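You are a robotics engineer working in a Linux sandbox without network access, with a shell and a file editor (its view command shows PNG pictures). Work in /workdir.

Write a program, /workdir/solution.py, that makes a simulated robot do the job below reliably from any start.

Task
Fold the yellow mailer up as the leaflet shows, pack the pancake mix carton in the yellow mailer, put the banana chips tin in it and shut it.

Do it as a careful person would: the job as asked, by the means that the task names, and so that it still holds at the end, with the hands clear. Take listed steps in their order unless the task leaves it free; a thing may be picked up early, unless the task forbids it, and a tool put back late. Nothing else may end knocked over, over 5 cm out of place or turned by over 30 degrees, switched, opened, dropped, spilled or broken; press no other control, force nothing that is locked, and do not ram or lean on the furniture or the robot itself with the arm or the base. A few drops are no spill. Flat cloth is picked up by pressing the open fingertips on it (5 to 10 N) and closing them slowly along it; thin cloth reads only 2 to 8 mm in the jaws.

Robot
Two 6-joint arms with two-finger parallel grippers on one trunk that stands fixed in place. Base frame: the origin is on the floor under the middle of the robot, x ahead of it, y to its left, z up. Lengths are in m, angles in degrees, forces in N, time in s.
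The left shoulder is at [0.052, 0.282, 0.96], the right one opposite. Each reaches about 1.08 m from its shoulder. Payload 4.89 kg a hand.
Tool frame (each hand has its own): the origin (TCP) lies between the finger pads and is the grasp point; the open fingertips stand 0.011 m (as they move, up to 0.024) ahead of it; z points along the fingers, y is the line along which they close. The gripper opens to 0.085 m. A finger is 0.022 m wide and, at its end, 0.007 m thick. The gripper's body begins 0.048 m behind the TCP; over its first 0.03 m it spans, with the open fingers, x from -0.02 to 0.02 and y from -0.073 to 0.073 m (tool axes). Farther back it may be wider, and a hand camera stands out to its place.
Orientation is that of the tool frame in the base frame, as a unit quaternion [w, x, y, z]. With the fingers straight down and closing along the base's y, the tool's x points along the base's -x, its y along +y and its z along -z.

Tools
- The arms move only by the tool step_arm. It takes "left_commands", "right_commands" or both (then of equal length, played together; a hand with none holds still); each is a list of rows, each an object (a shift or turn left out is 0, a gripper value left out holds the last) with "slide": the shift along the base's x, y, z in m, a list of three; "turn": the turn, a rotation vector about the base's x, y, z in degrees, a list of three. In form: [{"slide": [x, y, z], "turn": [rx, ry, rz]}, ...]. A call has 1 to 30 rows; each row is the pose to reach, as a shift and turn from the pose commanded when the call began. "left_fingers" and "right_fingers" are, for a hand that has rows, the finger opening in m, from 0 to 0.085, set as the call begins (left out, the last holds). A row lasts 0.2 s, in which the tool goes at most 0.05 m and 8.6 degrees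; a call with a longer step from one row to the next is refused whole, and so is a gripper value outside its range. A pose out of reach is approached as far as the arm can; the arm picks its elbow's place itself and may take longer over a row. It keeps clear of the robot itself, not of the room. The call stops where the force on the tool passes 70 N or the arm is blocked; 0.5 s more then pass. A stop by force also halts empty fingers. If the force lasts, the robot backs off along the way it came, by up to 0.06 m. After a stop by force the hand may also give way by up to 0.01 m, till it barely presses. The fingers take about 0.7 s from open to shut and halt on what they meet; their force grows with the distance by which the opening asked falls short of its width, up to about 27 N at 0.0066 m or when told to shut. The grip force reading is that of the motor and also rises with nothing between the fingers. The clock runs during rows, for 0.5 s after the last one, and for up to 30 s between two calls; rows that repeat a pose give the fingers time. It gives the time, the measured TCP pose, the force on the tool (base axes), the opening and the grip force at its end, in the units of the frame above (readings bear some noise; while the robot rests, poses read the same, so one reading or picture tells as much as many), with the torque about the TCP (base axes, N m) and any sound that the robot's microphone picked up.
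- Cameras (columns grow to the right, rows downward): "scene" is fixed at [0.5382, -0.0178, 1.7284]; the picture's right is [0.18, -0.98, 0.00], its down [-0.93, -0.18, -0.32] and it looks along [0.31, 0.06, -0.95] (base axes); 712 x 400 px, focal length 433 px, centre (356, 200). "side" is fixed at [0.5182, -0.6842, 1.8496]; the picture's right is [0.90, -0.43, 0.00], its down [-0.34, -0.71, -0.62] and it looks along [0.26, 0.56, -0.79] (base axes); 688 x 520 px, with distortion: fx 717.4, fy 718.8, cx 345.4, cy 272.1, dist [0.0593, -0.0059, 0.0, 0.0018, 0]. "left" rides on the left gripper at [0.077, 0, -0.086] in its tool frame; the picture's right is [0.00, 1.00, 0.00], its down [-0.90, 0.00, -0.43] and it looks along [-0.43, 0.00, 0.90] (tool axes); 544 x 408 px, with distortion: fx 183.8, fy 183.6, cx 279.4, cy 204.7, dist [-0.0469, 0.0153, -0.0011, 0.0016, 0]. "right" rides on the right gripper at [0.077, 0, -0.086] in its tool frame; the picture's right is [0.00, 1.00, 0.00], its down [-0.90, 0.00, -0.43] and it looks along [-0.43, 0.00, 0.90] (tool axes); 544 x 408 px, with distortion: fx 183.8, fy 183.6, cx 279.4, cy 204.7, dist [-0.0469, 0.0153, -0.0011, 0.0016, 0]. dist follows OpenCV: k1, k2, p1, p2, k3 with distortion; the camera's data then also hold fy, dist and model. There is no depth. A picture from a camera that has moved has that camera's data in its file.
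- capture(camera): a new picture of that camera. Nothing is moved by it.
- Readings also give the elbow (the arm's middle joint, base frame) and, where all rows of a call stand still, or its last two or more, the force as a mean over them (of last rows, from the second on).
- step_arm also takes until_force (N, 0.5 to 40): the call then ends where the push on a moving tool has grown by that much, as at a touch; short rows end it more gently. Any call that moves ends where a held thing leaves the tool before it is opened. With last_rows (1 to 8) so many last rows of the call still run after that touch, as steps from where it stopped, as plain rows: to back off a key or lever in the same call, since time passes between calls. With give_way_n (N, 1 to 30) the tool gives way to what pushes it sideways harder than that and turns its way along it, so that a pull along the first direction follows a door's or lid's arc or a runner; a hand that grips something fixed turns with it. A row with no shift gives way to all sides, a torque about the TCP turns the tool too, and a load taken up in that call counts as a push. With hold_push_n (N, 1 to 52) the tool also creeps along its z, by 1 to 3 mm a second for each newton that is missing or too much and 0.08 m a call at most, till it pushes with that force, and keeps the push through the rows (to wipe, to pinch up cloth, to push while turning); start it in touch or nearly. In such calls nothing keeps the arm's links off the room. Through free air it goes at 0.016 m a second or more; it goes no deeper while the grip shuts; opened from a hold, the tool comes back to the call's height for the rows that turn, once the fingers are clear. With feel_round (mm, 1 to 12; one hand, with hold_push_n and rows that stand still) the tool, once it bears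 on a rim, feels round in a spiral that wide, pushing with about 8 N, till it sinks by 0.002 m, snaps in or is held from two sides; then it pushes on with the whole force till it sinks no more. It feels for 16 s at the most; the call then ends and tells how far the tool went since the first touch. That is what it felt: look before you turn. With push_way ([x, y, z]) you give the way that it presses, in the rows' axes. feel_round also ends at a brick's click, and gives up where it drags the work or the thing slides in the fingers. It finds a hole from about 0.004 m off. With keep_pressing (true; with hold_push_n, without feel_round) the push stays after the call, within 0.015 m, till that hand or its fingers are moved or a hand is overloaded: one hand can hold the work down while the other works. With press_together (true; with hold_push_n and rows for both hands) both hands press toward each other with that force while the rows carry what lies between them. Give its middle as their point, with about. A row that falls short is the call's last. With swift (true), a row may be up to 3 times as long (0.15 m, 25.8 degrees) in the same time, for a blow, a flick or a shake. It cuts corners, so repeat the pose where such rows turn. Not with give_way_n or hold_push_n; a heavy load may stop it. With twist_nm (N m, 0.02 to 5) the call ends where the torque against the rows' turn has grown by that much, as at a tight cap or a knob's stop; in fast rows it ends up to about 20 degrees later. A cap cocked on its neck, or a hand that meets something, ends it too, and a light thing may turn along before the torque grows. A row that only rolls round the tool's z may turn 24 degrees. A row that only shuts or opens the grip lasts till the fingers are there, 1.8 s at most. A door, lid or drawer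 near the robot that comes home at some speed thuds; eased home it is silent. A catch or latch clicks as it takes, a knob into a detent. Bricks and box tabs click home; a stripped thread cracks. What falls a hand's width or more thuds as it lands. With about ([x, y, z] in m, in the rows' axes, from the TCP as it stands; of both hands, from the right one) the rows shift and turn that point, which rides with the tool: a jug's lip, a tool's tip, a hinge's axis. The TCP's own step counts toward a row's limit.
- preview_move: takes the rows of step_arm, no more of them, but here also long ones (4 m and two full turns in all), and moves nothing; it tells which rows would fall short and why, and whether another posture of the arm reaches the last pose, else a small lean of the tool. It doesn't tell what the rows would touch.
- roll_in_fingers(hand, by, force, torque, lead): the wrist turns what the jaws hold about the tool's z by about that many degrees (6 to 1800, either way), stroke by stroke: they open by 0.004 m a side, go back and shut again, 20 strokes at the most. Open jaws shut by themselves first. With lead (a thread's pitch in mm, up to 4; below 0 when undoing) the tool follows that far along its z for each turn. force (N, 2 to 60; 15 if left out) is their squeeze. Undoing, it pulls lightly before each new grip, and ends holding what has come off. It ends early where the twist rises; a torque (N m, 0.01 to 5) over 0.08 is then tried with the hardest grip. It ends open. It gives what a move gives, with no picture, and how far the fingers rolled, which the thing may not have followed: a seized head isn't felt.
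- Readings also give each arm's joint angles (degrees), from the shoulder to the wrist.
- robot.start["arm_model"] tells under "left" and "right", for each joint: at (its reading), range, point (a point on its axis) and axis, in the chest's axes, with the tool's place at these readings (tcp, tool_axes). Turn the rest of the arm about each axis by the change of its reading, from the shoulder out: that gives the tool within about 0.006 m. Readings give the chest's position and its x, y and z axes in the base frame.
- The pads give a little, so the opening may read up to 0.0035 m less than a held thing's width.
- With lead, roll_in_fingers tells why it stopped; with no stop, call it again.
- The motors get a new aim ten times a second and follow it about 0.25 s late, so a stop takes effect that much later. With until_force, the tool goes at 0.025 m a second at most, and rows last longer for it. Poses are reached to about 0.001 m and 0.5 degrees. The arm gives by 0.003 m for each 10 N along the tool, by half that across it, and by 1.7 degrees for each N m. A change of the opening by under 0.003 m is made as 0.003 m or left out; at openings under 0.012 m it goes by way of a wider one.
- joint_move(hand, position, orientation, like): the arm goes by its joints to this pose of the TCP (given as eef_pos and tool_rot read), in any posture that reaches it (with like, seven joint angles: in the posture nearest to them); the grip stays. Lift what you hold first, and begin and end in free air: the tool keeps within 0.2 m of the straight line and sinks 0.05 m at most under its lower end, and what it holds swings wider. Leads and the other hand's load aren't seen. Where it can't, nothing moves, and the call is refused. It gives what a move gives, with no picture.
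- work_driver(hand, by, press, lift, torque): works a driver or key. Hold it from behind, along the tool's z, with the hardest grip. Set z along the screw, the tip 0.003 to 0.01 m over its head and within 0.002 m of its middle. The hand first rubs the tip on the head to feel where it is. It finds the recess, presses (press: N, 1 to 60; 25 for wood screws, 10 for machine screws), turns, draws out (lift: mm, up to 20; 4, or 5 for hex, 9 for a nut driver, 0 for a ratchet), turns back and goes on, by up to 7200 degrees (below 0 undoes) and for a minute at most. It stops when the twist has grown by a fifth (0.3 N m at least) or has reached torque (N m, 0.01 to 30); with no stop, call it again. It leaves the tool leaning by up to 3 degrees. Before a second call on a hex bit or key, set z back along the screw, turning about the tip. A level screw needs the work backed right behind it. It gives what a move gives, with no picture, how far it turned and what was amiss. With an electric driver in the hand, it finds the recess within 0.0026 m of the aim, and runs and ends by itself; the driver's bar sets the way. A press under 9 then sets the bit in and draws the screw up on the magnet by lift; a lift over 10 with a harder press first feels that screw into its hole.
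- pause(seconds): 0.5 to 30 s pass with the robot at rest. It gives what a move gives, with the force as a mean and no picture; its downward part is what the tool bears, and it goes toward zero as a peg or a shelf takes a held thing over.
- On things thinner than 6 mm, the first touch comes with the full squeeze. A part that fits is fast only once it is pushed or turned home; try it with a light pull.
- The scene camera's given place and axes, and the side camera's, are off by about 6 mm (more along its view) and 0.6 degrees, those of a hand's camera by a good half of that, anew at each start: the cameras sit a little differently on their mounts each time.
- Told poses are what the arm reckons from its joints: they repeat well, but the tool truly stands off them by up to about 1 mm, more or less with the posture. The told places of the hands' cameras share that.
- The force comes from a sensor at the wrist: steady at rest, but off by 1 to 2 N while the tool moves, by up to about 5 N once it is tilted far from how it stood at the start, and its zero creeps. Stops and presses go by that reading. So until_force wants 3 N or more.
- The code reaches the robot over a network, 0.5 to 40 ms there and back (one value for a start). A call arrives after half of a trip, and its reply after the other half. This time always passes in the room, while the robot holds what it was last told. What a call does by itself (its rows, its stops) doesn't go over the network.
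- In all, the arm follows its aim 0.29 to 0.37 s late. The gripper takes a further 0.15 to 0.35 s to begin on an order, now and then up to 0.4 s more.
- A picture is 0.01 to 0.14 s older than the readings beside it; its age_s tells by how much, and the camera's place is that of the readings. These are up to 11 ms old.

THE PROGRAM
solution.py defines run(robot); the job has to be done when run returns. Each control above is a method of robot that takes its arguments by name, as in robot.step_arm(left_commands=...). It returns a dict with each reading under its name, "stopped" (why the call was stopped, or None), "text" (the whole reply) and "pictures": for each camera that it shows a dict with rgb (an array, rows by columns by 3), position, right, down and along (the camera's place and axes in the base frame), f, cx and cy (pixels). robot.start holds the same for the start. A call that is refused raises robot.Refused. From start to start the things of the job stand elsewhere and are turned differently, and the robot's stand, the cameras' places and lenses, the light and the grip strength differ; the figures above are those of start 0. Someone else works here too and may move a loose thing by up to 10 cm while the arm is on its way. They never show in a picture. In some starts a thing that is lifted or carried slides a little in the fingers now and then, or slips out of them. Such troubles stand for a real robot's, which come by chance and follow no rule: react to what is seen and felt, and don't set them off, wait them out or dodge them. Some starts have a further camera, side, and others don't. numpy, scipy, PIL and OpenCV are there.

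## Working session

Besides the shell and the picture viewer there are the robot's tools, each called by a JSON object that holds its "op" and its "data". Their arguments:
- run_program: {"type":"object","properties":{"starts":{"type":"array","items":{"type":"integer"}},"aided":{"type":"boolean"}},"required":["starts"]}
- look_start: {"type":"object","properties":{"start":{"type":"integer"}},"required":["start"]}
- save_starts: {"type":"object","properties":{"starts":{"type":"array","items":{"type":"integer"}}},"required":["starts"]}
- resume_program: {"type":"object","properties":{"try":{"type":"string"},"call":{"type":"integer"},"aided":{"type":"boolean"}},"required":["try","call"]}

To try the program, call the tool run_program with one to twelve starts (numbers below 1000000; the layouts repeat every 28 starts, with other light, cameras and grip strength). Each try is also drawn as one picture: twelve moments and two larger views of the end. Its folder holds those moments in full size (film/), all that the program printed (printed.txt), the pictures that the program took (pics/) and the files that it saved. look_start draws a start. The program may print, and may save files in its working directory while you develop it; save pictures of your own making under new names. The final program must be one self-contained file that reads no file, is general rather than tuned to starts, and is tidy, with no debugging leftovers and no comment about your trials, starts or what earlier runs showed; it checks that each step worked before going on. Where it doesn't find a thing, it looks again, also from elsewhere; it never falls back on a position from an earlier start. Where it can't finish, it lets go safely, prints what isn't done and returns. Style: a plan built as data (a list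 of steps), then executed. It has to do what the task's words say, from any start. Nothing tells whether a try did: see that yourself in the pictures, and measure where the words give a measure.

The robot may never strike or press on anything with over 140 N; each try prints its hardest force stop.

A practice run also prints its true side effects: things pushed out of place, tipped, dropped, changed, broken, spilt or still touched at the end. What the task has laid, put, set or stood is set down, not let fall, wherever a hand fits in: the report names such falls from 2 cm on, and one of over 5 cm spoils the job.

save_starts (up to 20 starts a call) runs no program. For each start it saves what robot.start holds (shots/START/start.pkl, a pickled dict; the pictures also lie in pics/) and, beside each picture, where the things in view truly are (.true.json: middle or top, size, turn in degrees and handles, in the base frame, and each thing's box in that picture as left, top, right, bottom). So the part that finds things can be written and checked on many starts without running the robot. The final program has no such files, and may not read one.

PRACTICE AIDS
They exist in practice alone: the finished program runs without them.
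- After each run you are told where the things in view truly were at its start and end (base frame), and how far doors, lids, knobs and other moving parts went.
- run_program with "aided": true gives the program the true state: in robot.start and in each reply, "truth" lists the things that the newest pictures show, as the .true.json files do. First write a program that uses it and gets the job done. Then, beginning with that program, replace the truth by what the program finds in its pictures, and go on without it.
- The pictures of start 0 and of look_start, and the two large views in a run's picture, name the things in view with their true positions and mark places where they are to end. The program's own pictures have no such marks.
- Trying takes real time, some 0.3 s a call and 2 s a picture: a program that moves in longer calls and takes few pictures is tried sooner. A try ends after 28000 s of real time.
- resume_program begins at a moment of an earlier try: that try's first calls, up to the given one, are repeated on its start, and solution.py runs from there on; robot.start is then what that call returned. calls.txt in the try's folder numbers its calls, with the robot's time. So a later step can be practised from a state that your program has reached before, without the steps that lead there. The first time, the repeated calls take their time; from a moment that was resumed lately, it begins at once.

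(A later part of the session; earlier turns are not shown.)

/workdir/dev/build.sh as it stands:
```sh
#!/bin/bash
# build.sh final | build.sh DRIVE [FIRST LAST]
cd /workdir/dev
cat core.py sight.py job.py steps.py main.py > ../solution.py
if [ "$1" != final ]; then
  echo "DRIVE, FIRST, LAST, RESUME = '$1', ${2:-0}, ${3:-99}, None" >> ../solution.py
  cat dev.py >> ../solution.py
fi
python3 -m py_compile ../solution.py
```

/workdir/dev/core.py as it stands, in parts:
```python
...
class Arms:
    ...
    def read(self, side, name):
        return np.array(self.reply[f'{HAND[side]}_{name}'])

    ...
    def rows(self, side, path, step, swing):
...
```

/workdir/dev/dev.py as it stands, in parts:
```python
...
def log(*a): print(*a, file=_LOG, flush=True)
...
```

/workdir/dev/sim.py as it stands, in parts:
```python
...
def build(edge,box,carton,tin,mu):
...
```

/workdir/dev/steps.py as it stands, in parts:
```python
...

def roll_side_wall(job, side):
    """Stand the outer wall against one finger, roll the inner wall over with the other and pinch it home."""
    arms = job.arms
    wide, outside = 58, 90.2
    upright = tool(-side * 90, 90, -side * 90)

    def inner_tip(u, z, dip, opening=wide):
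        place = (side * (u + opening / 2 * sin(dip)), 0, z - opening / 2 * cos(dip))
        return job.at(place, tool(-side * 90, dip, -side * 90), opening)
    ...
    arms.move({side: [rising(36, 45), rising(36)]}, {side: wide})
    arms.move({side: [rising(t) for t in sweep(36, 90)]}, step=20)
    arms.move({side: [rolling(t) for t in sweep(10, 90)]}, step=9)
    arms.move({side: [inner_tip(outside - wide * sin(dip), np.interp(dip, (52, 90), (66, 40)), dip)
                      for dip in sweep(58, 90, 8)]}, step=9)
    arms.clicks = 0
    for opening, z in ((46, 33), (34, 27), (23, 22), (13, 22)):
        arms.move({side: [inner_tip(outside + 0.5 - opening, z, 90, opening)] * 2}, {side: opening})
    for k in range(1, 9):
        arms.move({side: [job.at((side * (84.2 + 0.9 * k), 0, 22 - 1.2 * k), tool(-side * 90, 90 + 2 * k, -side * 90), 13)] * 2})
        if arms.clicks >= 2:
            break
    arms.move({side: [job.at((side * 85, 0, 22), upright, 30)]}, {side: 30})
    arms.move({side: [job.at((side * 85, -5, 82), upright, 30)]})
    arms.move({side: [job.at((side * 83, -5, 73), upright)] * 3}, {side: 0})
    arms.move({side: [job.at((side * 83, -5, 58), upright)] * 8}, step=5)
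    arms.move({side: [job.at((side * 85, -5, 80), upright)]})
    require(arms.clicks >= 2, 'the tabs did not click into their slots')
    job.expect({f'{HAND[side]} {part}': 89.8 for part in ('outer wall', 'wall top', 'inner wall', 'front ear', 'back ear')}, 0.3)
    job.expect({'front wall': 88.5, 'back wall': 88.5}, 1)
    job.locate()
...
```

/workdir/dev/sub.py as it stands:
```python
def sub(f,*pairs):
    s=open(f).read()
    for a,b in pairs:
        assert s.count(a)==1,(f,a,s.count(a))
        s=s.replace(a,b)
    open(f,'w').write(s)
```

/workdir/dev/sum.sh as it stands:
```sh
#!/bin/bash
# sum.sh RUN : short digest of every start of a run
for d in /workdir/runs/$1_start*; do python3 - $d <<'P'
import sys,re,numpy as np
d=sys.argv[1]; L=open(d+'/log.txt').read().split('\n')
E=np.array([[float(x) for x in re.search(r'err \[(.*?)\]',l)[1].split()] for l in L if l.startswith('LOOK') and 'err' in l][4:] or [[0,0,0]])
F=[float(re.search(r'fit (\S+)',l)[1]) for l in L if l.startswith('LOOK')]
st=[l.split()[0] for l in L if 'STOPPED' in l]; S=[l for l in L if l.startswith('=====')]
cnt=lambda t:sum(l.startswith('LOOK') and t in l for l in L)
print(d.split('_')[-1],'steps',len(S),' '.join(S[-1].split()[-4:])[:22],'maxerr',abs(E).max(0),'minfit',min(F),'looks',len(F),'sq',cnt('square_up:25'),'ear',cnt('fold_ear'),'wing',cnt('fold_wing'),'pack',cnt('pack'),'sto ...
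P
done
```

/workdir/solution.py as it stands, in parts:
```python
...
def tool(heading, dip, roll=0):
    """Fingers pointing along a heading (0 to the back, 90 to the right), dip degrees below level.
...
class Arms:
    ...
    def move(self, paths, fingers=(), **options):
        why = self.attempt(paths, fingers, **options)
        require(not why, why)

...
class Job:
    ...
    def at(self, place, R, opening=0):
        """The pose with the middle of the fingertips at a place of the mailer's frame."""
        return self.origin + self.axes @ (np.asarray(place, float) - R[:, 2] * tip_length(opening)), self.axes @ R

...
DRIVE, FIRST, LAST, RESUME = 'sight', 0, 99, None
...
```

{"op": "run_program", "data": {"starts": [4,6,7,9,10,11,13,14], "aided": true}}

```text
start 4: the program ran to its end; ended at 493 s after 426 calls; force stops 0; side effects: none; picture: runs/021_start4/film.png
truly, at the start (base frame, m): yellow mailer middle [0.705, -0.041, 0.741], turned -76.0 degrees; pancake mix carton middle [0.808, 0.315, 0.75], turned -70.0 degrees; yellow mailer inside top [0.708, -0.041, 0.743], turned -76.0 degrees; banana chips tin middle [0.819, -0.322, 0.749], turned -112.0 degrees; yellow mailer right front ear middle [0.648, -0.167, 0.741], turned to -0.0 degrees (shut 90.0, open 0.0); yellow mailer right inner wall middle [0.749, -0.225, 0.741], turned to 0.0 degrees (shut 90.0, open 0.0); yellow mailer right wall top middle [0.741, -0.192, 0.741], turned to 0.0 degrees (shut 90.0, open 0.0); yellow mailer right outer wall middle [0.733, -0.158, 0.741], turned to -0.0 degrees (shut 90.0, open 0.0); yellow mailer left inner wall middle [0.66, 0.142, 0.741], turned to 0.0 degrees (shut 90.0, open 0.0); yellow mailer front wall middle [0.622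, -0.061, 0.741], turned to -0.0 degrees (shut 90.0, open 0.0); yellow mailer left wall top middle [0.668, 0.109, 0.741], turned to 0.0 degrees (shut 90.0, open 0.0); yellow mailer right back ear middle [0.812, -0.128, 0.741], turned to 0.0 degrees (shut 90.0, open 0.0); yellow mailer left outer wall middle [0.676, 0.075, 0.741], turned to -0.0 degrees (shut 90.0, open 0.0); yellow mailer left back ear middle [0.761, 0.084, 0.741], turned to 0.0 degrees (shut 90.0, open 0.0); yellow mailer left lid wing middle [0.846, 0.096, 0.741], turned to 0.0 degrees (shut 90.0, open 0.0); yellow mailer left front ear middle [0.597, 0.045, 0.741], turned to -0.0 degrees (shut 90.0, open 0.0)
truly, at the end (base frame, m): yellow mailer right wall top middle [0.671, -0.045, 0.805], turned to 89.3 degrees (shut 90.0, open 0.0); yellow mailer right outer wall middle [0.671, -0.048, 0.773], turned to 89.6 degrees (shut 90.0, open 0.0); yellow mailer right inner wall middle [0.671, -0.041, 0.774], turned to 90.0 degrees (shut 90.0, open 0.0); yellow mailer right lid wing middle [0.672, -0.035, 0.779], turned to 95.0 degrees (shut 90.0, open 0.0); yellow mailer left wall top middle [0.672, 0.125, 0.805], turned to 87.9 degrees (shut 90.0, open 0.0); yellow mailer left outer wall middle [0.672, 0.129, 0.773], turned to 89.6 degrees (shut 90.0, open 0.0); yellow mailer left lid wing middle [0.673, 0.115, 0.779], turned to 96.5 degrees (shut 90.0, open 0.0); yellow mailer left inner wall middle [0.672, 0.122, 0.774], turned to 91.4 degrees (shut 90.0, open 0.0); yellow mailer lid middle [0.672, 0.04, 0.802], turned to 91.5 degrees (shut 90.0, open 0.0); yellow mailer front wall middle [0.617, 0.041, 0.773], turned to 89.4 degrees (shut 90.0, open 0.0); yellow mailer tuck flap middle [0.62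, 0.041, 0.772], turned to 88.1 degrees (shut 90.0, open 0.0); yellow mailer back wall middle [0.725, 0.04, 0.773], turned to 91.0 degrees (shut 90.0, open 0.0)
truly, parts that move: yellow mailer right front ear turns from 90 (shut) to 0 (open) degrees: -0 at the start, -69.6 to 150.7 on the way, 89.5 at the end; yellow mailer right inner wall turns from 90 (shut) to 0 (open) degrees: 0 at the start, 0 to 110.1 on the way, 90 at the end; yellow mailer right wall top turns from 90 (shut) to 0 (open) degrees: 0 at the start, -0.1 to 92 on the way, 89.3 at the end; yellow mailer right outer wall turns from 90 (shut) to 0 (open) degrees: -0 at the start, -0 to 90.4 on the way, 89.6 at the end; yellow mailer left inner wall turns from 90 (shut) to 0 (open) degrees: 0 at the start, 0 to 100.4 on the way, 91.4 at the end; yellow mailer front wall turns from 90 (shut) to 0 (open) degrees: -0 at the start, -3 to 158.4 on the way, 89.4 at the end; yellow mailer left wall top turns from 90 (shut) to 0 (open) degrees: 0 at the start, 0 to 99.6 on the way, 87.9 at the end; yellow mailer right back ear turns from 90 (shut) to 0 (open) degrees: 0 at the start, -49 to 148.1 on the way, 89.5 at the end
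The mailer is folded, packed and shut.

start 6: the program ran to its end; ended at 491 s after 424 calls; force stops 0; side effects: none; picture: runs/021_start6/film.png
truly, at the start (base frame, m): yellow mailer middle [0.743, -0.029, 0.741], turned -109.0 degrees; pancake mix carton middle [0.83, 0.332, 0.75], turned 107.0 degrees; yellow mailer inside top [0.747, -0.03, 0.743], turned -109.0 degrees; banana chips tin middle [0.797, -0.268, 0.749], turned -63.0 degrees; yellow mailer right inner wall middle [0.681, -0.207, 0.741], turned to 0.0 degrees (shut 90.0, open 0.0); yellow mailer right wall top middle [0.692, -0.175, 0.741], turned to 0.0 degrees (shut 90.0, open 0.0); yellow mailer right outer wall middle [0.704, -0.142, 0.741], turned to -0.0 degrees (shut 90.0, open 0.0); yellow mailer right front ear middle [0.628, -0.104, 0.741], turned to -0.0 degrees (shut 90.0, open 0.0); yellow mailer right back ear middle [0.787, -0.159, 0.741], turned to 0.0 degrees (shut 90.0, open 0.0); yellow mailer front wall middle [0.663, -0.001, 0.741], turned to 0.0 degrees (shut 90.0, open 0.0); yellow mailer right lid wing middle [0.871, -0.179, 0.741], turned to 0.0 degrees (shut 90.0, open 0.0); yellow mailer back wall middle [0.824, -0.057, 0.741], turned to -0.0 degrees (shut 90.0, open 0.0); yellow mailer lid middle [0.903, -0.084, 0.741], turned to -0.0 degrees (shut 90.0, open 0.0); yellow mailer left front ear middle [0.7, 0.102, 0.741], turned to -0.0 degrees (shut 90.0, open 0.0); yellow mailer left outer wall middle [0.783, 0.085, 0.741], turned to -0.0 degrees (shut 90.0, open 0.0); yellow mailer left back ear middle [0.859, 0.046, 0.741], turned to 0.0 degrees (shut 90.0, open 0.0)
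truly, at the end (base frame, m): yellow mailer right wall top middle [0.669, -0.047, 0.804], turned to 93.5 degrees (shut 90.0, open 0.0); yellow mailer right outer wall middle [0.669, -0.05, 0.773], turned to 89.6 degrees (shut 90.0, open 0.0); yellow mailer right inner wall middle [0.669, -0.043, 0.773], turned to 85.8 degrees (shut 90.0, open 0.0); yellow mailer right lid wing middle [0.67, -0.037, 0.779], turned to 95.2 degrees (shut 90.0, open 0.0); yellow mailer left wall top middle [0.667, 0.123, 0.805], turned to 87.5 degrees (shut 90.0, open 0.0); yellow mailer left outer wall middle [0.667, 0.127, 0.773], turned to 89.6 degrees (shut 90.0, open 0.0); yellow mailer left lid wing middle [0.669, 0.114, 0.779], turned to 94.1 degrees (shut 90.0, open 0.0); yellow mailer left inner wall middle [0.667, 0.12, 0.774], turned to 91.9 degrees (shut 90.0, open 0.0); yellow mailer lid middle [0.668, 0.038, 0.802], turned to 91.5 degrees (shut 90.0, open 0.0); yellow mailer front wall middle [0.614, 0.038, 0.773], turned to 89.3 degrees (shut 90.0, open 0.0); yellow mailer back wall middle [0.721, 0.039, 0.773], turned to 91.0 degrees (shut 90.0, open 0.0)
truly, parts that move: yellow mailer right inner wall turns from 90 (shut) to 0 (open) degrees: 0 at the start, 0 to 109.3 on the way, 85.8 at the end; yellow mailer right wall top turns from 90 (shut) to 0 (open) degrees: 0 at the start, -0.1 to 94.7 on the way, 93.5 at the end; yellow mailer right outer wall turns from 90 (shut) to 0 (open) degrees: -0 at the start, -0 to 90.5 on the way, 89.6 at the end; yellow mailer right front ear turns from 90 (shut) to 0 (open) degrees: -0 at the start, -69.3 to 148.7 on the way, 89.6 at the end; yellow mailer right back ear turns from 90 (shut) to 0 (open) degrees: 0 at the start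, -50.9 to 150 on the way, 89.5 at the end; yellow mailer front wall turns from 90 (shut) to 0 (open) degrees: 0 at the start, -3 to 158.3 on the way, 89.3 at the end; yellow mailer right lid wing turns from 90 (shut) to 0 (open) degrees: 0 at the start, 0 to 162.9 on the way, 95.2 at the end; yellow mailer back wall turns from 90 (shut) to 0 (open) degrees: -0 at the start, -0.3 to 152.7 on the way, 91 at the end
The mailer is folded, packed and shut.

start 7: the program ran to its end; ended at 502 s after 441 calls; force stops 0; side effects: none; picture: runs/021_start7/film.png
truly, at the start (base frame, m): yellow mailer middle [0.762, 0.056, 0.741], turned -52.0 degrees; pancake mix carton middle [0.785, 0.442, 0.75], turned 7.0 degrees; yellow mailer inside top [0.765, 0.058, 0.743], turned -52.0 degrees; banana chips tin middle [0.818, -0.208, 0.749], turned -111.0 degrees; yellow mailer left inner wall middle [0.646, 0.205, 0.741], turned to 0.0 degrees (shut 90.0, open 0.0); yellow mailer left wall top middle [0.667, 0.178, 0.741], turned to 0.0 degrees (shut 90.0, open 0.0); yellow mailer left outer wall middle [0.688, 0.15, 0.741], turned to -0.0 degrees (shut 90.0, open 0.0); yellow mailer left back ear middle [0.762, 0.193, 0.741], turned to 0.0 degrees (shut 90.0, open 0.0); yellow mailer left front ear middle [0.629, 0.09, 0.741], turned to -0.0 degrees (shut 90.0, open 0.0); yellow mailer right front ear middle [0.762, -0.082, 0.741], turned to -0.0 degrees (shut 90.0, open 0.0); yellow mailer front wall middle [0.695, 0.003, 0.741], turned to 0.0 degrees (shut 90.0, open 0.0); yellow mailer left lid wing middle [0.834, 0.239, 0.741], turned to 0.0 degrees (shut 90.0, open 0.0); yellow mailer right outer wall middle [0.835, -0.039, 0.741], turned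 to -0.0 degrees (shut 90.0, open 0.0); yellow mailer right wall top middle [0.857, -0.067, 0.741], turned to 0.0 degrees (shut 90.0, open 0.0); yellow mailer right inner wall middle [0.878, -0.094, 0.741], turned to 0.0 degrees (shut 90.0, open 0.0); yellow mailer back wall middle [0.83, 0.108, 0.741], turned to -0.0 degrees (shut 90.0, open 0.0)
truly, at the end (base frame, m): yellow mailer middle [0.666, 0.058, 0.741], turned -89.0 degrees; yellow mailer right wall top middle [0.667, -0.027, 0.804], turned to 91.2 degrees (shut 90.0, open 0.0); yellow mailer right outer wall middle [0.667, -0.031, 0.773], turned to 89.6 degrees (shut 90.0, open 0.0); yellow mailer right inner wall middle [0.667, -0.023, 0.773], turned to 88.2 degrees (shut 90.0, open 0.0); yellow mailer right lid wing middle [0.668, -0.017, 0.779], turned to 96.0 degrees (shut 90.0, open 0.0); yellow mailer left wall top middle [0.665, 0.143, 0.804], turned to 90.8 degrees (shut 90.0, open 0.0); yellow mailer left outer wall middle [0.665, 0.147, 0.773], turned to 89.6 degrees (shut 90.0, open 0.0); yellow mailer left lid wing middle [0.666, 0.133, 0.779], turned to 96.0 degrees (shut 90.0, open 0.0); yellow mailer left inner wall middle [0.665, 0.139, 0.773], turned to 88.6 degrees (shut 90.0, open 0.0); yellow mailer lid middle [0.666, 0.058, 0.802], turned to 91.4 degrees (shut 90.0, open 0.0); yellow mailer front wall middle [0.612, 0.057, 0.773], turned to 89.3 degrees (shut 90.0, open 0.0); yellow mailer tuck flap middle [0.615, 0.057, 0.772], turned to 88.1 degrees (shut 90.0, open 0.0); yellow mailer back wall middle [0.719, 0.059, 0.773], turned to 91.0 degrees (shut 90.0, open 0.0)
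truly, parts that move: yellow mailer left inner wall turns from 90 (shut) to 0 (open) degrees: 0 at the start, 0 to 109.1 on the way, 88.6 at the end; yellow mailer left wall top turns from 90 (shut) to 0 (open) degrees: 0 at the start, 0 to 99.6 on the way, 90.8 at the end; yellow mailer left outer wall turns from 90 (shut) to 0 (open) degrees: -0 at the start, -0 to 90.4 on the way, 89.6 at the end; yellow mailer left back ear turns from 90 (shut) to 0 (open) degrees: 0 at the start, -53.5 to 148.6 on the way, 89.5 at the end; yellow mailer left front ear turns from 90 (shut) to 0 (open) degrees: -0 at the start, -69.8 to 154.2 on the way, 89.5 at the end; yellow mailer right front ear turns from 90 (shut) to 0 (open) degrees: -0 at the start, -69.8 to 149.8 on the way, 89.5 at the end; yellow mailer front wall turns from 90 (shut) to 0 (open) degrees: 0 at the start, -3 to 158.5 on the way, 89.3 at the end; yellow mailer left lid wing turns from 90 (shut) to 0 (open) degrees: 0 at the start, 0 to 162.1 on the way, 96 at the end
The mailer is folded, packed and shut.

start 9: the program ran to its end; ended at 513 s after 464 calls; force stops 0; side effects: none; picture: runs/021_start9/film.png
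truly, at the start (base frame, m): yellow mailer middle [0.772, -0.031, 0.741], turned -53.0 degrees; pancake mix carton middle [0.8, 0.383, 0.75], turned -36.0 degrees; yellow mailer inside top [0.775, -0.029, 0.743], turned -53.0 degrees; banana chips tin middle [0.774, -0.296, 0.749], turned -88.0 degrees; yellow mailer front wall middle [0.704, -0.083, 0.741], turned to 0.0 degrees (shut 90.0, open 0.0); yellow mailer right front ear middle [0.77, -0.169, 0.741], turned to -0.0 degrees (shut 90.0, open 0.0); yellow mailer left front ear middle [0.639, 0.005, 0.741], turned to -0.0 degrees (shut 90.0, open 0.0); yellow mailer right outer wall middle [0.844, -0.127, 0.741], turned to -0.0 degrees (shut 90.0, open 0.0); yellow mailer left inner wall middle [0.658, 0.12, 0.741], turned to 0.0 degrees (shut 90.0, open 0.0); yellow mailer right wall top middle [0.865, -0.155, 0.741], turned to 0.0 degrees (shut 90.0, open 0.0); yellow mailer left wall top middle [0.678, 0.092, 0.741], turned to 0.0 degrees (shut 90.0, open 0.0); yellow mailer right inner wall middle [0.886, -0.182, 0.741], turned to 0.0 degrees (shut 90.0, open 0.0); yellow mailer left outer wall middle [0.699, 0.064, 0.741], turned to -0.0 degrees (shut 90.0, open 0.0); yellow mailer back wall middle [0.84, 0.02, 0.741], turned to -0.0 degrees (shut 90.0, open 0.0); yellow mailer right back ear middle [0.904, -0.067, 0.741], turned to 0.0 degrees (shut 90.0, open 0.0); yellow mailer left back ear middle [0.773, 0.106, 0.741], turned to 0.0 degrees (shut 90.0, open 0.0)
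truly, at the end (base frame, m): yellow mailer right wall top middle [0.671, -0.045, 0.804], turned to 93.1 degrees (shut 90.0, open 0.0); yellow mailer right outer wall middle [0.671, -0.049, 0.773], turned to 89.6 degrees (shut 90.0, open 0.0); yellow mailer right inner wall middle [0.671, -0.041, 0.773], turned to 86.2 degrees (shut 90.0, open 0.0); yellow mailer right lid wing middle [0.672, -0.034, 0.779], turned to 96.4 degrees (shut 90.0, open 0.0); yellow mailer left wall top middle [0.674, 0.125, 0.804], turned to 90.5 degrees (shut 90.0, open 0.0); yellow mailer left outer wall middle [0.674, 0.129, 0.773], turned to 89.6 degrees (shut 90.0, open 0.0); yellow mailer left lid wing middle [0.675, 0.114, 0.779], turned to 96.3 degrees (shut 90.0, open 0.0); yellow mailer left inner wall middle [0.673, 0.121, 0.773], turned to 88.8 degrees (shut 90.0, open 0.0); yellow mailer lid middle [0.673, 0.04, 0.802], turned to 91.5 degrees (shut 90.0, open 0.0); yellow mailer front wall middle [0.618, 0.041, 0.773], turned to 89.4 degrees (shut 90.0, open 0.0); yellow mailer back wall middle [0.725, 0.039, 0.773], turned to 91.0 degrees (shut 90.0, open 0.0)
truly, parts that move: yellow mailer front wall turns from 90 (shut) to 0 (open) degrees: 0 at the start, -3 to 158.7 on the way, 89.4 at the end; yellow mailer right front ear turns from 90 (shut) to 0 (open) degrees: -0 at the start, -70.6 to 150.7 on the way, 89.7 at the end; yellow mailer left front ear turns from 90 (shut) to 0 (open) degrees: -0 at the start, -70.6 to 151.1 on the way, 89.5 at the end; yellow mailer right outer wall turns from 90 (shut) to 0 (open) degrees: -0 at the start, -0 to 90.4 on the way, 89.6 at the end; yellow mailer left inner wall turns from 90 (shut) to 0 (open) degrees: 0 at the start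, 0 to 110 on the way, 88.8 at the end; yellow mailer right wall top turns from 90 (shut) to 0 (open) degrees: 0 at the start, -0.1 to 94.3 on the way, 93.1 at the end; yellow mailer left wall top turns from 90 (shut) to 0 (open) degrees: 0 at the start, 0 to 99.5 on the way, 90.5 at the end; yellow mailer right inner wall turns from 90 (shut) to 0 (open) degrees: 0 at the start, 0 to 109.9 on the way, 86.2 at the end
The mailer is folded, packed and shut.

start 10: the program ran to its end; ended at 546 s after 434 calls; force stops 0; side effects: none; picture: runs/021_start10/film.png
truly, at the start (base frame, m): yellow mailer middle [0.791, 0.12, 0.741], turned -69.0 degrees; pancake mix carton middle [0.878, 0.431, 0.75], turned 153.0 degrees; yellow mailer inside top [0.794, 0.122, 0.743], turned -69.0 degrees; banana chips tin middle [0.821, -0.242, 0.749], turned -97.0 degrees; cutlery drawer middle [0.38, 0.888, 0.738], slid to 0.0 (shut 0.0, open 0.34); yellow mailer right front ear middle [0.75, -0.011, 0.741], turned to -0.0 degrees (shut 90.0, open 0.0)
truly, at the end (base frame, m): yellow mailer right wall top middle [0.716, -0.045, 0.804], turned to 91.5 degrees (shut 90.0, open 0.0); yellow mailer right outer wall middle [0.716, -0.049, 0.773], turned to 89.6 degrees (shut 90.0, open 0.0); yellow mailer right inner wall middle [0.716, -0.041, 0.773], turned to 87.9 degrees (shut 90.0, open 0.0); yellow mailer right lid wing middle [0.717, -0.035, 0.779], turned to 94.2 degrees (shut 90.0, open 0.0); yellow mailer left wall top middle [0.716, 0.125, 0.804], turned to 92.0 degrees (shut 90.0, open 0.0); yellow mailer left outer wall middle [0.716, 0.129, 0.773], turned to 89.6 degrees (shut 90.0, open 0.0); yellow mailer left lid wing middle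 [0.717, 0.114, 0.779], turned to 96.5 degrees (shut 90.0, open 0.0); yellow mailer left inner wall middle [0.716, 0.121, 0.773], turned to 87.3 degrees (shut 90.0, open 0.0); yellow mailer lid middle [0.716, 0.04, 0.802], turned to 91.5 degrees (shut 90.0, open 0.0); yellow mailer front wall middle [0.662, 0.04, 0.773], turned to 89.4 degrees (shut 90.0, open 0.0); yellow mailer back wall middle [0.769, 0.04, 0.773], turned to 91.0 degrees (shut 90.0, open 0.0)
truly, parts that move: cutlery drawer slides from 0 (shut) to 340 (open) mm: 0 at the start, 0 to 0 on the way, 0 at the end; yellow mailer right front ear turns from 90 (shut) to 0 (open) degrees: -0 at the start, -68.7 to 150.9 on the way, 89.6 at the end; yellow mailer left back ear turns from 90 (shut) to 0 (open) degrees: 0 at the start, -53.5 to 150.9 on the way, 89.5 at the end; yellow mailer right outer wall turns from 90 (shut) to 0 (open) degrees: -0 at the start, -0 to 90.4 on the way, 89.6 at the end; yellow mailer right wall top turns from 90 (shut) to 0 (open) degrees: 0 at the start, -0.1 to 92.3 on the way, 91.5 at the end; yellow mailer left outer wall turns from 90 (shut) to 0 (open) degrees: -0 at the start, -0 to 90.5 on the way, 89.6 at the end; yellow mailer right inner wall turns from 90 (shut) to 0 (open) degrees: 0 at the start, 0 to 106.8 on the way, 87.9 at the end; yellow mailer left wall top turns from 90 (shut) to 0 (open) degrees: 0 at the start, 0 to 99.5 on the way, 92 at the end
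The mailer is folded, packed and shut.

start 11: the program ran to its end; ended at 493 s after 427 calls; force stops 0; side effects: none; picture: runs/021_start11/film.png
truly, at the start (base frame, m): yellow mailer middle [0.783, -0.091, 0.741], turned -103.0 degrees; pancake mix carton middle [0.84, 0.314, 0.75], turned -125.0 degrees; yellow mailer inside top [0.787, -0.092, 0.743], turned -103.0 degrees; banana chips tin middle [0.849, -0.325, 0.749], turned -98.0 degrees; yellow mailer right front ear middle [0.676, -0.178, 0.741], turned to -0.0 degrees (shut 90.0, open 0.0); yellow mailer left front ear middle [0.726, 0.034, 0.741], turned to -0.0 degrees (shut 90.0, open 0.0); yellow mailer right inner wall middle [0.74, -0.275, 0.741], turned to 0.0 degrees (shut 90.0, open 0.0); yellow mailer right wall top middle [0.747, -0.242, 0.741], turned to 0.0 degrees (shut 90.0, open 0.0); yellow mailer front wall middle [0.7, -0.072, 0.741], turned to 0.0 degrees (shut 90.0, open 0.0); yellow mailer right outer wall middle [0.756, -0.208, 0.741], turned to -0.0 degrees (shut 90.0, open 0.0); yellow mailer left inner wall middle [0.827, 0.093, 0.741], turned to 0.0 degrees (shut 90.0, open 0.0); yellow mailer left wall top middle [0.819, 0.059, 0.741], turned to 0.0 degrees (shut 90.0, open 0.0); yellow mailer left outer wall middle [0.811, 0.025, 0.741], turned to -0.0 degrees (shut 90.0, open 0.0)
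truly, at the end (base frame, m): yellow mailer right wall top middle [0.716, -0.047, 0.804], turned to 93.1 degrees (shut 90.0, open 0.0); yellow mailer right outer wall middle [0.716, -0.05, 0.773], turned to 89.6 degrees (shut 90.0, open 0.0); yellow mailer right inner wall middle [0.716, -0.043, 0.773], turned to 86.2 degrees (shut 90.0, open 0.0); yellow mailer right lid wing middle [0.718, -0.036, 0.779], turned to 96.1 degrees (shut 90.0, open 0.0); yellow mailer left wall top middle [0.72, 0.124, 0.805], turned to 83.2 degrees (shut 90.0, open 0.0); yellow mailer left outer wall middle [0.72, 0.127, 0.773], turned to 89.6 degrees (shut 90.0, open 0.0); yellow mailer left lid wing middle [0.721, 0.114, 0.779], turned to 94.4 degrees (shut 90.0, open 0.0); yellow mailer left inner wall middle [0.72, 0.12, 0.774], turned to 96.1 degrees (shut 90.0, open 0.0); yellow mailer lid middle [0.718, 0.038, 0.802], turned to 91.5 degrees (shut 90.0, open 0.0); yellow mailer front wall middle [0.664, 0.04, 0.773], turned to 89.4 degrees (shut 90.0, open 0.0); yellow mailer back wall middle [0.771, 0.037, 0.773], turned to 91.0 degrees (shut 90.0, open 0.0)
truly, parts that move: yellow mailer right front ear turns from 90 (shut) to 0 (open) degrees: -0 at the start, -68.2 to 150.2 on the way, 89.5 at the end; yellow mailer left front ear turns from 90 (shut) to 0 (open) degrees: -0 at the start, -68.2 to 151.6 on the way, 89.5 at the end; yellow mailer right inner wall turns from 90 (shut) to 0 (open) degrees: 0 at the start, 0 to 108.9 on the way, 86.2 at the end; yellow mailer right wall top turns from 90 (shut) to 0 (open) degrees: 0 at the start, -0.1 to 94.3 on the way, 93.1 at the end; yellow mailer front wall turns from 90 (shut) to 0 (open) degrees: 0 at the start,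 -3.2 to 158 on the way, 89.4 at the end; yellow mailer right outer wall turns from 90 (shut) to 0 (open) degrees: -0 at the start, -0 to 90.4 on the way, 89.6 at the end; yellow mailer left inner wall turns from 90 (shut) to 0 (open) degrees: 0 at the start, 0 to 110.1 on the way, 96.1 at the end; yellow mailer left wall top turns from 90 (shut) to 0 (open) degrees: 0 at the start, 0 to 99.5 on the way, 83.2 at the end
The mailer is folded, packed and shut.

start 13: the program ran to its end; ended at 504 s after 428 calls; force stops 0; side effects: none; picture: runs/021_start13/film.png
truly, at the start (base frame, m): yellow mailer middle [0.791, 0.102, 0.741], turned -70.0 degrees; pancake mix carton middle [0.783, 0.38, 0.75], turned 89.0 degrees; yellow mailer inside top [0.795, 0.103, 0.743], turned -70.0 degrees; banana chips tin middle [0.828, -0.26, 0.749], turned -116.0 degrees; yellow mailer left front ear middle [0.674, 0.175, 0.741], turned to -0.0 degrees (shut 90.0, open 0.0); yellow mailer left inner wall middle [0.725, 0.279, 0.741], turned to 0.0 degrees (shut 90.0, open 0.0); yellow mailer left wall top middle [0.737, 0.247, 0.741], turned to 0.0 degrees (shut 90.0, open 0.0); yellow mailer left outer wall middle [0.749, 0.215, 0.741], turned to -0.0 degrees (shut 90.0, open 0.0); yellow mailer front wall middle [0.711, 0.072, 0.741], turned to 0.0 degrees (shut 90.0, open 0.0); yellow mailer left back ear middle [0.832, 0.233, 0.741], turned to 0.0 degrees (shut 90.0, open 0.0)
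truly, at the end (base frame, m): yellow mailer middle [0.672, 0.041, 0.741], turned -91.0 degrees; yellow mailer right wall top middle [0.671, -0.045, 0.805], turned to 89.0 degrees (shut 90.0, open 0.0); yellow mailer right outer wall middle [0.67, -0.048, 0.773], turned to 89.6 degrees (shut 90.0, open 0.0); yellow mailer right lid wing middle [0.672, -0.034, 0.779], turned to 96.6 degrees (shut 90.0, open 0.0); yellow mailer left wall top middle [0.674, 0.126, 0.804], turned to 90.5 degrees (shut 90.0, open 0.0); yellow mailer left outer wall middle [0.674, 0.129, 0.773], turned to 89.6 degrees (shut 90.0, open 0.0); yellow mailer left lid wing middle [0.675, 0.116, 0.779], turned to 94.8 degrees (shut 90.0, open 0.0); yellow mailer left inner wall middle [0.674, 0.122, 0.773], turned to 88.8 degrees (shut 90.0, open 0.0); yellow mailer lid middle [0.673, 0.041, 0.802], turned to 91.3 degrees (shut 90.0, open 0.0); yellow mailer front wall middle [0.618, 0.042, 0.773], turned to 89.2 degrees (shut 90.0, open 0.0); yellow mailer back wall middle [0.726, 0.04, 0.773], turned to 91.1 degrees (shut 90.0, open 0.0)
truly, parts that move: yellow mailer left front ear turns from 90 (shut) to 0 (open) degrees: -0 at the start, -70.1 to 150.2 on the way, 89.5 at the end; yellow mailer left inner wall turns from 90 (shut) to 0 (open) degrees: 0 at the start, 0 to 99.9 on the way, 88.8 at the end; yellow mailer left wall top turns from 90 (shut) to 0 (open) degrees: 0 at the start, 0 to 99.5 on the way, 90.5 at the end; yellow mailer left outer wall turns from 90 (shut) to 0 (open) degrees: -0 at the start, -0 to 90.4 on the way, 89.6 at the end; yellow mailer front wall turns from 90 (shut) to 0 (open) degrees: 0 at the start, -3 to 158.6 on the way, 89.2 at the end; yellow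 mailer left back ear turns from 90 (shut) to 0 (open) degrees: 0 at the start, -48.9 to 152.3 on the way, 89.5 at the end; yellow mailer right outer wall turns from 90 (shut) to 0 (open) degrees: -0 at the start, -0 to 90.4 on the way, 89.6 at the end; yellow mailer right wall top turns from 90 (shut) to 0 (open) degrees: 0 at the start, -0.1 to 92.3 on the way, 89 at the end
The mailer is folded, packed and shut.

start 14: the program ran to its end; ended at 216 s after 196 calls; force stops 0; side effects: none; picture: runs/021_start14/film.png
truly, at the start (base frame, m): yellow mailer middle [0.776, 0.013, 0.741], turned -116.0 degrees; pancake mix carton middle [0.826, 0.336, 0.75], turned 167.0 degrees; yellow mailer inside top [0.78, 0.011, 0.743], turned -116.0 degrees; banana chips tin middle [0.806, -0.268, 0.749], turned -89.0 degrees; yellow mailer right inner wall middle [0.692, -0.156, 0.741], turned to 0.0 degrees (shut 90.0, open 0.0); yellow mailer right front ear middle [0.652, -0.047, 0.741], turned to -0.0 degrees (shut 90.0, open 0.0); yellow mailer right wall top middle [0.707, -0.125, 0.741], turned to 0.0 degrees (shut 90.0, open 0.0); yellow mailer right outer wall middle [0.723, -0.094, 0.741], turned to -0.0 degrees (shut 90.0, open 0.0); yellow mailer left front ear middle [0.749, 0.148, 0.741], turned to -0.0 degrees (shut 90.0, open 0.0); yellow mailer front wall middle [0.7, 0.051, 0.741], turned to 0.0 degrees (shut 90.0, open 0.0); yellow mailer right back ear middle [0.803, -0.122, 0.741], turned to 0.0 degrees (shut 90.0, open 0.0); yellow mailer left outer wall middle [0.829, 0.121, 0.741], turned to -0.0 degrees (shut 90.0, open 0.0); yellow mailer left wall top middle [0.845, 0.152, 0.741], turned to 0.0 degrees (shut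 90.0, open 0.0)
truly, at the end (base frame, m): yellow mailer middle [0.65, 0.028, 0.741], turned -94.0 degrees; pancake mix carton middle [0.826, 0.336, 0.75], turned 167.0 degrees; yellow mailer inside top [0.654, 0.027, 0.743], turned -94.0 degrees; banana chips tin middle [0.806, -0.268, 0.749], turned -89.0 degrees; yellow mailer left outer wall middle [0.659, 0.147, 0.742], turned to 0.1 degrees (shut 90.0, open 0.0); yellow mailer left back ear middle [0.725, 0.129, 0.771], turned to -28.7 degrees (shut 90.0, open 0.0); yellow mailer left wall top middle [0.661, 0.182, 0.742], turned to 0.0 degrees (shut 90.0, open 0.0); yellow mailer left lid wing middle [0.721, 0.123, 0.857], turned to 0.1 degrees (shut 90.0, open 0.0); yellow mailer left inner wall middle [0.663, 0.216, 0.742], turned to -0.0 degrees (shut 90.0, open 0.0); yellow mailer right lid wing middle [0.707, -0.077, 0.857], turned to 0.0 degrees (shut 90.0, open 0.0); yellow mailer left front ear middle [0.587, 0.136, 0.77], turned to -37.4 degrees (shut 90.0, open 0.0); yellow mailer right inner wall middle [0.644, -0.068, 0.808], turned to 55.4 degrees (shut 90.0, open 0.0); yellow mailer tuck flap middle [0.72, 0.023, 0.936], turned to 0.5 degrees (shut 90.0, open 0.0); yellow mailer right wall top middle [0.642, -0.099, 0.794], turned to 53.7 degrees (shut 90.0, open 0.0); yellow mailer lid middle [0.714, 0.023, 0.857], turned to 0.3 degrees (shut 90.0, open 0.0); yellow mailer back wall middle [0.707, 0.024, 0.773], turned to 85.1 degrees (shut 90.0, open 0.0)
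truly, parts that move: yellow mailer right inner wall turns from 90 (shut) to 0 (open) degrees: 0 at the start, 0 to 100.1 on the way, 55.4 at the end; yellow mailer right front ear turns from 90 (shut) to 0 (open) degrees: -0 at the start, -68.5 to 151.5 on the way, 87.3 at the end; yellow mailer right wall top turns from 90 (shut) to 0 (open) degrees: 0 at the start, -0.1 to 96.4 on the way, 53.7 at the end; yellow mailer right outer wall turns from 90 (shut) to 0 (open) degrees: -0 at the start, -0 to 90.6 on the way, 52 at the end; yellow mailer left front ear turns from 90 (shut) to 0 (open) degrees: -0 at the start, -68.5 to 0.2 on the way, -37.4 at the end; yellow mailer front wall turns from 90 (shut) to 0 (open) degrees: 0 at the start, -3 to 158.1 on the way, 85.9 at the end; yellow mailer right back ear turns from 90 (shut) to 0 (open) degrees: 0 at the start, -53.8 to 148.1 on the way, 85.3 at the end; yellow mailer left outer wall turns from 90 (shut) to 0 (open) degrees: -0 at the start, -0 to 0.1 on the way, 0.1 at the end
Stopped, as the tabs did not click into their slots. Not done: roll the right wall over its ears; take hold of the right wall; turn in the left front ear; turn in the left back ear; bring the left flap over the edge; raise the left wall; roll the left wall over its ears; slide the tray in from the edge; pack the pancake mix carton; pack the banana chips tin; turn in the lid's right wing; turn in the lid's left wing; hold the mailer down; crease the tuck flap; shut the lid; take the hands away.
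```

```bash
cd /workdir/dev; ./sum.sh 021; sed -n '/===== 7/,$p' ../runs/021_start14/log.txt | cut -c1-120 | sed 's/roll_side_wall//'; python3 - <<'E'
import glob,re
for d in sorted(glob.glob('../runs/02[01]_start*')):
    L=open(d+'/log.txt').read().split('=====')
    out=d[-11:]
    for i,b in enumerate(L):
        if ' roll_side_wall (' in b[:30]:
            e=re.findall(r'err \[(.*?)\]',L[i-1])[-1].split()[0]; rows=[l for l in b.split('\n') if ':28' in l and 'STOPPED' not in l]
            c=[l.split()[0][-3:] for l in b.split('\n') if 'click' in l]
            out+=' | ex %s n%d %s w%s'%(e,len(rows),c,re.findall(r'w[\d.,]+',rows[-1])[0])
    print(out)
E
```

```text
start10 steps 24 edge 650.0 lane 21.531 maxerr [2.6 2.9 0.7] minfit 0.5 looks 48 sq 0 ear 4 wing 6 pack 4 stops []
start11 steps 24 edge 651.0 lane 20.0 maxerr [3.5 2.7 1. ] minfit 0.56 looks 47 sq 0 ear 4 wing 6 pack 4 stops []
start13 steps 24 edge 602.0 lane 20.0 maxerr [2.3 1.1 0.9] minfit 0.59 looks 47 sq 0 ear 4 wing 6 pack 4 stops ['roll_side_wall:26']
start14 steps 9 edge 600.0 lane 20.0 maxerr [1.6 1.2 0.6] minfit 0.56 looks 23 sq 0 ear 2 wing 0 pack 0 stops ['fold_back_wall:28']
start4 steps 24 edge 601.0 lane 20.0 maxerr [2.6 1.6 0.7] minfit 0.69 looks 47 sq 0 ear 4 wing 6 pack 4 stops []
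start6 steps 24 edge 601.0 lane 20.0 maxerr [2.7 2.5 0.8] minfit 0.69 looks 47 sq 0 ear 4 wing 6 pack 4 stops []
start7 steps 24 edge 601.0 lane 55.517 maxerr [1.7 2.9 1.1] minfit 0.63 looks 50 sq 0 ear 4 wing 6 pack 4 stops []
start9 steps 24 edge 603.0 lane 20.0 maxerr [3.2 3.1 1. ] minfit 0.58 looks 50 sq 0 ear 4 wing 6 pack 6 stops ['pack:3']
===== 7 raise_side_wall (1,) time 158.6 edge 600.0 lane 20.0
  raise_side_wall:10 |  | 0,0 0 L-5,-8,22 R1,-1,0 w0.0,0.0 
  raise_side_wall:11 | riw=5 rwt=6 row=28 | 1,3 1 L-3,-4,21 R2,-2,-1 w0.0,0.0 
  raise_side_wall:12 | row=89 | 2,3 1 L-2,-3,21 R3,0,0 w0.0,0.0 
  raise_side_wall:13w |  | 2,3 1 L-2,-3,21 R2,0,0 w0.0,0.0 
  raise_side_wall:14 | riw=1 rwt=1 row=47 | 2,3 1 L-2,-3,20 R0,1,0 w0.0,0.0 
LOOK 26 raise_side_wall:16 err [-1.  -0.4  0.1]  fit 0.85 1.3s
===== 8  (1,) time 173.1 edge 600.0 lane 20.0
  :19 |  | 1,0 -0 L-2,-3,21 R1,-3,0 w0.0,57.9 
  :20 | riw=3 rwt=3 row=87 rbe=89 | 1,0 -0 L-2,-3,21 R2,-3,0 w0.0,57.9 
  :21 | riw=12 rfe=90 rwt=76 row=90 | 1,0 -0 L-2,-2,21 R0,-3,3 w0.0,58.2 
  :22 | riw=23 rwt=92 | 1,0 -0 L-1,-2,21 R1,0,1 w0.0,58.2 
  :26 | riw=36 | 1,0 -0 L-3,-3,21 R1,1,2 w0.0,45.1 
  :26 | riw=49 rwt=95 | 1,0 -0 L-3,-2,21 R0,-2,3 w0.0,34.6 
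  :26 | riw=64 | 1,0 -0 L-2,-2,21 R1,-2,6 w0.0,23.0 
  :26 | riw=74 rwt=90 bw=86 | 1,0 -0 L-2,-3,21 R-7,-1,4 w0.0,20.5 
  :28 | riw=77 rwt=87 | 1,0 -0 L-2,-2,20 R-5,-2,8 w0.0,20.5 
  :28 | riw=82 rwt=83 | 1,0 -0 L-2,-2,20 R-9,-4,10 w0.0,20.5 
  :28 | riw=84 rfe=94 rbe=94 | 1,1 -0 L-1,-1,20 R-8,-4,14 w0.0,20.8 
  :28 | rwt=81 | 1,1 -0 L-2,-1,20 R-6,-2,16 w0.0,21.8 
  :28 |  | 1,1 -0 L-2,-1,20 R-6,-3,20 w0.0,22.7 
  :28 | riw=86 | 1,1 -0 L-1,0,20 R-6,-7,24 w0.0,24.0 
  :28 |  | 1,1 -0 L-2,0,20 R-3,-7,26 w0.0,25.0 
  :28 | rwt=79 | 1,1 -0 L-1,0,19 R-5,-8,30 w0.0,25.9 
  :31 | riw=100 rfe=89 rwt=73 rbe=89 | 1,1 -0 L-2,-2,21 R1,-1,0 w0.0,29.4 
  :32 |  | 1,1 -0 L-2,-1,20 R1,-1,0 w0.0,29.4 
  :33 | riw=56 rwt=54 row=54 rbe=85 | 1,1 -0 L-2,-2,21 R0,-1,0 w0.0,0.0 
  :34 | riw=63 rbe=89 | 1,1 -0 L-1,-1,20 R0,-6,17 w0.0,0.0 
  :35 | riw=56 rfe=87 row=52 rbe=85 | 1,1 -0 L-2,-2,20 R1,-1,0 w0.0,0.0 
  ? |  | 1,1 -0 L-2,-2,21 R1,-2,0 w0.0,14.7 
  ? |  | 1,1 -0 L-2,-2,21 R1,-1,-1 w0.0,14.7 
  ? |  | 0,1 -0 L-2,0,1 R1,-1,0 w15.7,14.7 
  ? |  | -11,0 -0 L-1,1,-2 R0,-1,0 w14.7,14.7 
/020_start0 | ex 0.2 n6 [':28'] ww0.0,16.8 | ex 1.8 n7 [':28'] ww18.7,9.5
020_start15 | ex 0.2 n6 [':28'] ww0.0,16.8 | ex 1.9 n8 [':28'] ww20.4,9.6
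/020_start2 | ex -0.9 n8 [':34'] ww0.0,19.5 | ex 2.1 n7 [':28'] ww18.2,9.6
020_start26 | ex -0.9 n6 [':28'] ww0.0,16.8 | ex 2.7 n5 [':28'] ww15.8,9.6
/020_start3 | ex -0.8 n6 [':28'] ww0.0,17.1 | ex 1.3 n5 [':28'] ww15.6,9.6
/020_start5 | ex -1.3 n8 [':34'] ww0.0,20.4 | ex 0.2 n7 [':28'] ww19.2,9.7
021_start10 | ex 0.4 n5 [':28'] ww0.0,15.2 | ex 0.9 n8 [':28'] ww20.5,9.7
021_start11 | ex -0.9 n6 [':28'] ww0.0,16.9 | ex 0.3 n6 [':28'] ww17.3,9.7
021_start13 | ex -0.8 n6 [':28'] ww0.0,16.8 | ex 1.2 n4 [':28'] ww13.6,9.7
021_start14 | ex -1. n8 [] ww0.0,25.9
/021_start4 | ex -1.1 n6 [':28'] ww0.0,17.1 | ex 1.6 n7 [':28'] ww17.7,9.6
/021_start6 | ex -1.9 n6 [':28'] ww0.0,17.2 | ex -0.2 n6 [':28'] ww17.2,9.5
/021_start7 | ex -0.2 n6 [':28'] ww0.0,17.2 | ex 1.4 n5 [':28'] ww15.5,9.7
/021_start9 | ex -0.8 n6 [':28'] ww0.0,17.3 | ex 1. n6 [':28'] ww17.3,9.6
```

```bash
cd /workdir/dev; grep -n " 17[0-9]\.[0-9]" ../runs/021_start14/calls.txt | cut -c1-110; cat > exp.sh <<'E'
#!/bin/bash
# exp.sh RUN STAGE LAST : build for resuming RUN at the beginning of STAGE; prints the call to resume at
cd /workdir/dev; ./build.sh sight $2 $3
sed -i "s|^\(DRIVE, FIRST, LAST, RESUME = .*\), None|\1, ('/workdir/runs/$1/stage$(printf %02d $2).pkl',)|" ../solution.py
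t=$(grep "^===== $2 " ../runs/$1/log.txt | sed 's/.* time \([0-9.]*\) .*/\1/'); echo time $t; grep -w "$t" ../runs/$1/calls.txt | cut -c1-80
E
chmod +x exp.sh; python3 - <<'E'
from sub import sub
s=open('steps.py').read()
def part(a,b): return s[s.index(a):s.index(b)]
sub('steps.py',(part("    for k in range(1, 9):","    arms.move({side: [job.at((side * 85, 0, 22), upright, 30)]}"),
'''    for lean in (7, 14, 7, 0) * 4:
        arms.move({side: [job.at((side * (84 + 0.36 * lean), 0, 22), tool(-side * 90, 90 + lean, -side * 90), 13)] * 2}, {side: 6})
        if arms.clicks >= 2:
            break
'''))
E
./exp.sh 021_start14 8 9
```

```text
166:166 170.7 s pause
167:167 173.1 s step_arm
168:168 173.2 s capture
169:169 173.2 s capture
170:170 173.2 s capture
171:171 173.2 s capture
172:172 177.4 s step_arm
173:173 179.5 s step_arm
time 173.1
167 173.1 s step_arm
```

{"op": "resume_program", "data": {"try": "021_start14", "call": 167, "aided": true}}

```text
start 14: the program ran to its end; ended at 200 s after 19 calls; force stops 0; side effects: kit box is still touched; picture: runs/022_start14/film.png
truly, at the start (base frame, m): yellow mailer middle [0.776, 0.013, 0.741], turned -116.0 degrees; pancake mix carton middle [0.826, 0.336, 0.75], turned 167.0 degrees; yellow mailer inside top [0.78, 0.011, 0.743], turned -116.0 degrees; banana chips tin middle [0.806, -0.268, 0.749], turned -89.0 degrees; yellow mailer right inner wall middle [0.692, -0.156, 0.741], turned to 0.0 degrees (shut 90.0, open 0.0); yellow mailer right front ear middle [0.652, -0.047, 0.741], turned to -0.0 degrees (shut 90.0, open 0.0); yellow mailer right wall top middle [0.707, -0.125, 0.741], turned to 0.0 degrees (shut 90.0, open 0.0); yellow mailer right outer wall middle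 [0.723, -0.094, 0.741], turned to -0.0 degrees (shut 90.0, open 0.0); yellow mailer left front ear middle [0.749, 0.148, 0.741], turned to -0.0 degrees (shut 90.0, open 0.0); yellow mailer front wall middle [0.7, 0.051, 0.741], turned to 0.0 degrees (shut 90.0, open 0.0); yellow mailer right back ear middle [0.803, -0.122, 0.741], turned to 0.0 degrees (shut 90.0, open 0.0); yellow mailer left outer wall middle [0.829, 0.121, 0.741], turned to -0.0 degrees (shut 90.0, open 0.0); yellow mailer left wall top middle [0.845, 0.152, 0.741], turned to 0.0 degrees (shut 90.0, open 0.0)
truly, at the end (base frame, m): yellow mailer middle [0.651, 0.016, 0.741], turned -94.0 degrees; pancake mix carton middle [0.826, 0.336, 0.75], turned 167.0 degrees; yellow mailer inside top [0.655, 0.016, 0.743], turned -94.0 degrees; banana chips tin middle [0.806, -0.268, 0.749], turned -89.0 degrees; yellow mailer right wall top middle [0.645, -0.069, 0.805], turned to 85.3 degrees (shut 90.0, open 0.0); yellow mailer left outer wall middle [0.659, 0.136, 0.742], turned to 0.8 degrees (shut 90.0, open 0.0); yellow mailer left back ear middle [0.724, 0.117, 0.771], turned to -28.7 degrees (shut 90.0, open 0.0); yellow mailer right lid wing middle [0.701, -0.087, 0.857], turned to 0.0 degrees (shut 90.0, open 0.0); yellow mailer right inner wall middle [0.645, -0.065, 0.774], turned to 94.1 degrees (shut 90.0, open 0.0); yellow mailer right outer wall middle [0.645, -0.072, 0.773], turned to 89.6 degrees (shut 90.0, open 0.0); yellow mailer right front ear middle [0.614, -0.066, 0.772], turned to 89.5 degrees (shut 90.0, open 0.0); yellow mailer left wall top middle [0.661, 0.171, 0.742], turned to 0.0 degrees (shut 90.0, open 0.0); yellow mailer right back ear middle [0.676, -0.071, 0.772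], turned to 89.5 degrees (shut 90.0, open 0.0); yellow mailer left front ear middle [0.589, 0.125, 0.771], turned to -37.4 degrees (shut 90.0, open 0.0); yellow mailer back wall middle [0.706, 0.013, 0.773], turned to 88.1 degrees (shut 90.0, open 0.0); yellow mailer front wall middle [0.596, 0.02, 0.773], turned to 88.1 degrees (shut 90.0, open 0.0)
truly, parts that move: yellow mailer right inner wall turns from 90 (shut) to 0 (open) degrees: 0 at the start, 0 to 105.3 on the way, 94.1 at the end; yellow mailer right front ear turns from 90 (shut) to 0 (open) degrees: -0 at the start, -68.5 to 151.5 on the way, 89.5 at the end; yellow mailer right wall top turns from 90 (shut) to 0 (open) degrees: 0 at the start, -0.1 to 95 on the way, 85.3 at the end; yellow mailer right outer wall turns from 90 (shut) to 0 (open) degrees: -0 at the start, -0 to 90.4 on the way, 89.6 at the end; yellow mailer left front ear turns from 90 (shut) to 0 (open) degrees: -0 at the start, -68.5 to 0.2 on the way, -37.4 at the end; yellow mailer front wall turns from 90 (shut) to 0 (open) degrees: 0 at the start, -3 to 158.1 on the way, 88.1 at the end; yellow mailer right back ear turns from 90 (shut) to 0 (open) degrees: 0 at the start, -53.8 to 148.1 on the way, 89.5 at the end; yellow mailer left outer wall turns from 90 (shut) to 0 (open) degrees: -0 at the start, -0 to 0.8 on the way, 0.8 at the end
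The mailer is folded, packed and shut.
```

```bash
cd /workdir/dev; cut -c1-120 ../runs/022_start14/log.txt | sed 's/roll_side_wall//' | tail -16
```

```text
  :19 | lbe=-29 lfe=-37 bw=84 fw=86 rfe=88 row=47 | 1,0 -0 L-3,-3,21 R1,-4,1 w0.0,57.9 
  :20 | riw=3 rwt=3 row=87 rbe=89 | 1,0 -0 L-2,-3,21 R2,-4,0 w0.0,57.9 
  :21 | riw=12 rwt=77 rfe=90 row=90 | 1,0 -0 L-2,-3,21 R0,-2,3 w0.0,58.2 
  :22 | riw=23 rwt=92 | 1,0 -0 L-1,-2,21 R1,0,3 w0.0,58.2 
  :26 | riw=36 | 1,0 -0 L-2,-3,21 R0,0,1 w0.0,46.7 
  :26 | riw=50 rwt=95 | 1,0 -0 L-3,-3,21 R0,-3,2 w0.0,34.6 
  :26 | riw=61 | 1,0 -0 L-2,-2,21 R0,-2,2 w0.0,32.0 
  :26 | riw=91 rwt=79 | 1,0 -0 L-2,-2,21 R-6,0,2 w0.0,17.3 
  :28 | riw=105 rwt=75 | 0,1 -0 L-2,-2,21 R5,-1,6 w0.0,12.8 
  :28 | riw=100 rwt=81 | 0,1 -0 tilt1 L-3,-2,21 R4,-1,7 w0.0,16.3 heard: click, click 
  :31 | bw=88 fw=88 riw=98 | 1,1 -0 L-2,-1,21 R0,0,0 w0.0,30.4 
  :32 |  | 1,1 -0 L-3,-1,20 R1,-1,0 w0.0,30.4 
  :33 |  | 1,1 -0 L-3,-1,21 R0,-2,1 w0.0,0.0 
  :34 | riw=94 rwt=85 | 1,1 -0 L-2,-1,20 R0,-6,17 w0.0,0.0 
  :35 |  | 1,1 -0 L-3,-1,20 R0,-1,0 w0.0,0.0 
LOOK 1 :39 err [ 0.4 -0.9  0.1]  fit 0.87 0.5s
```

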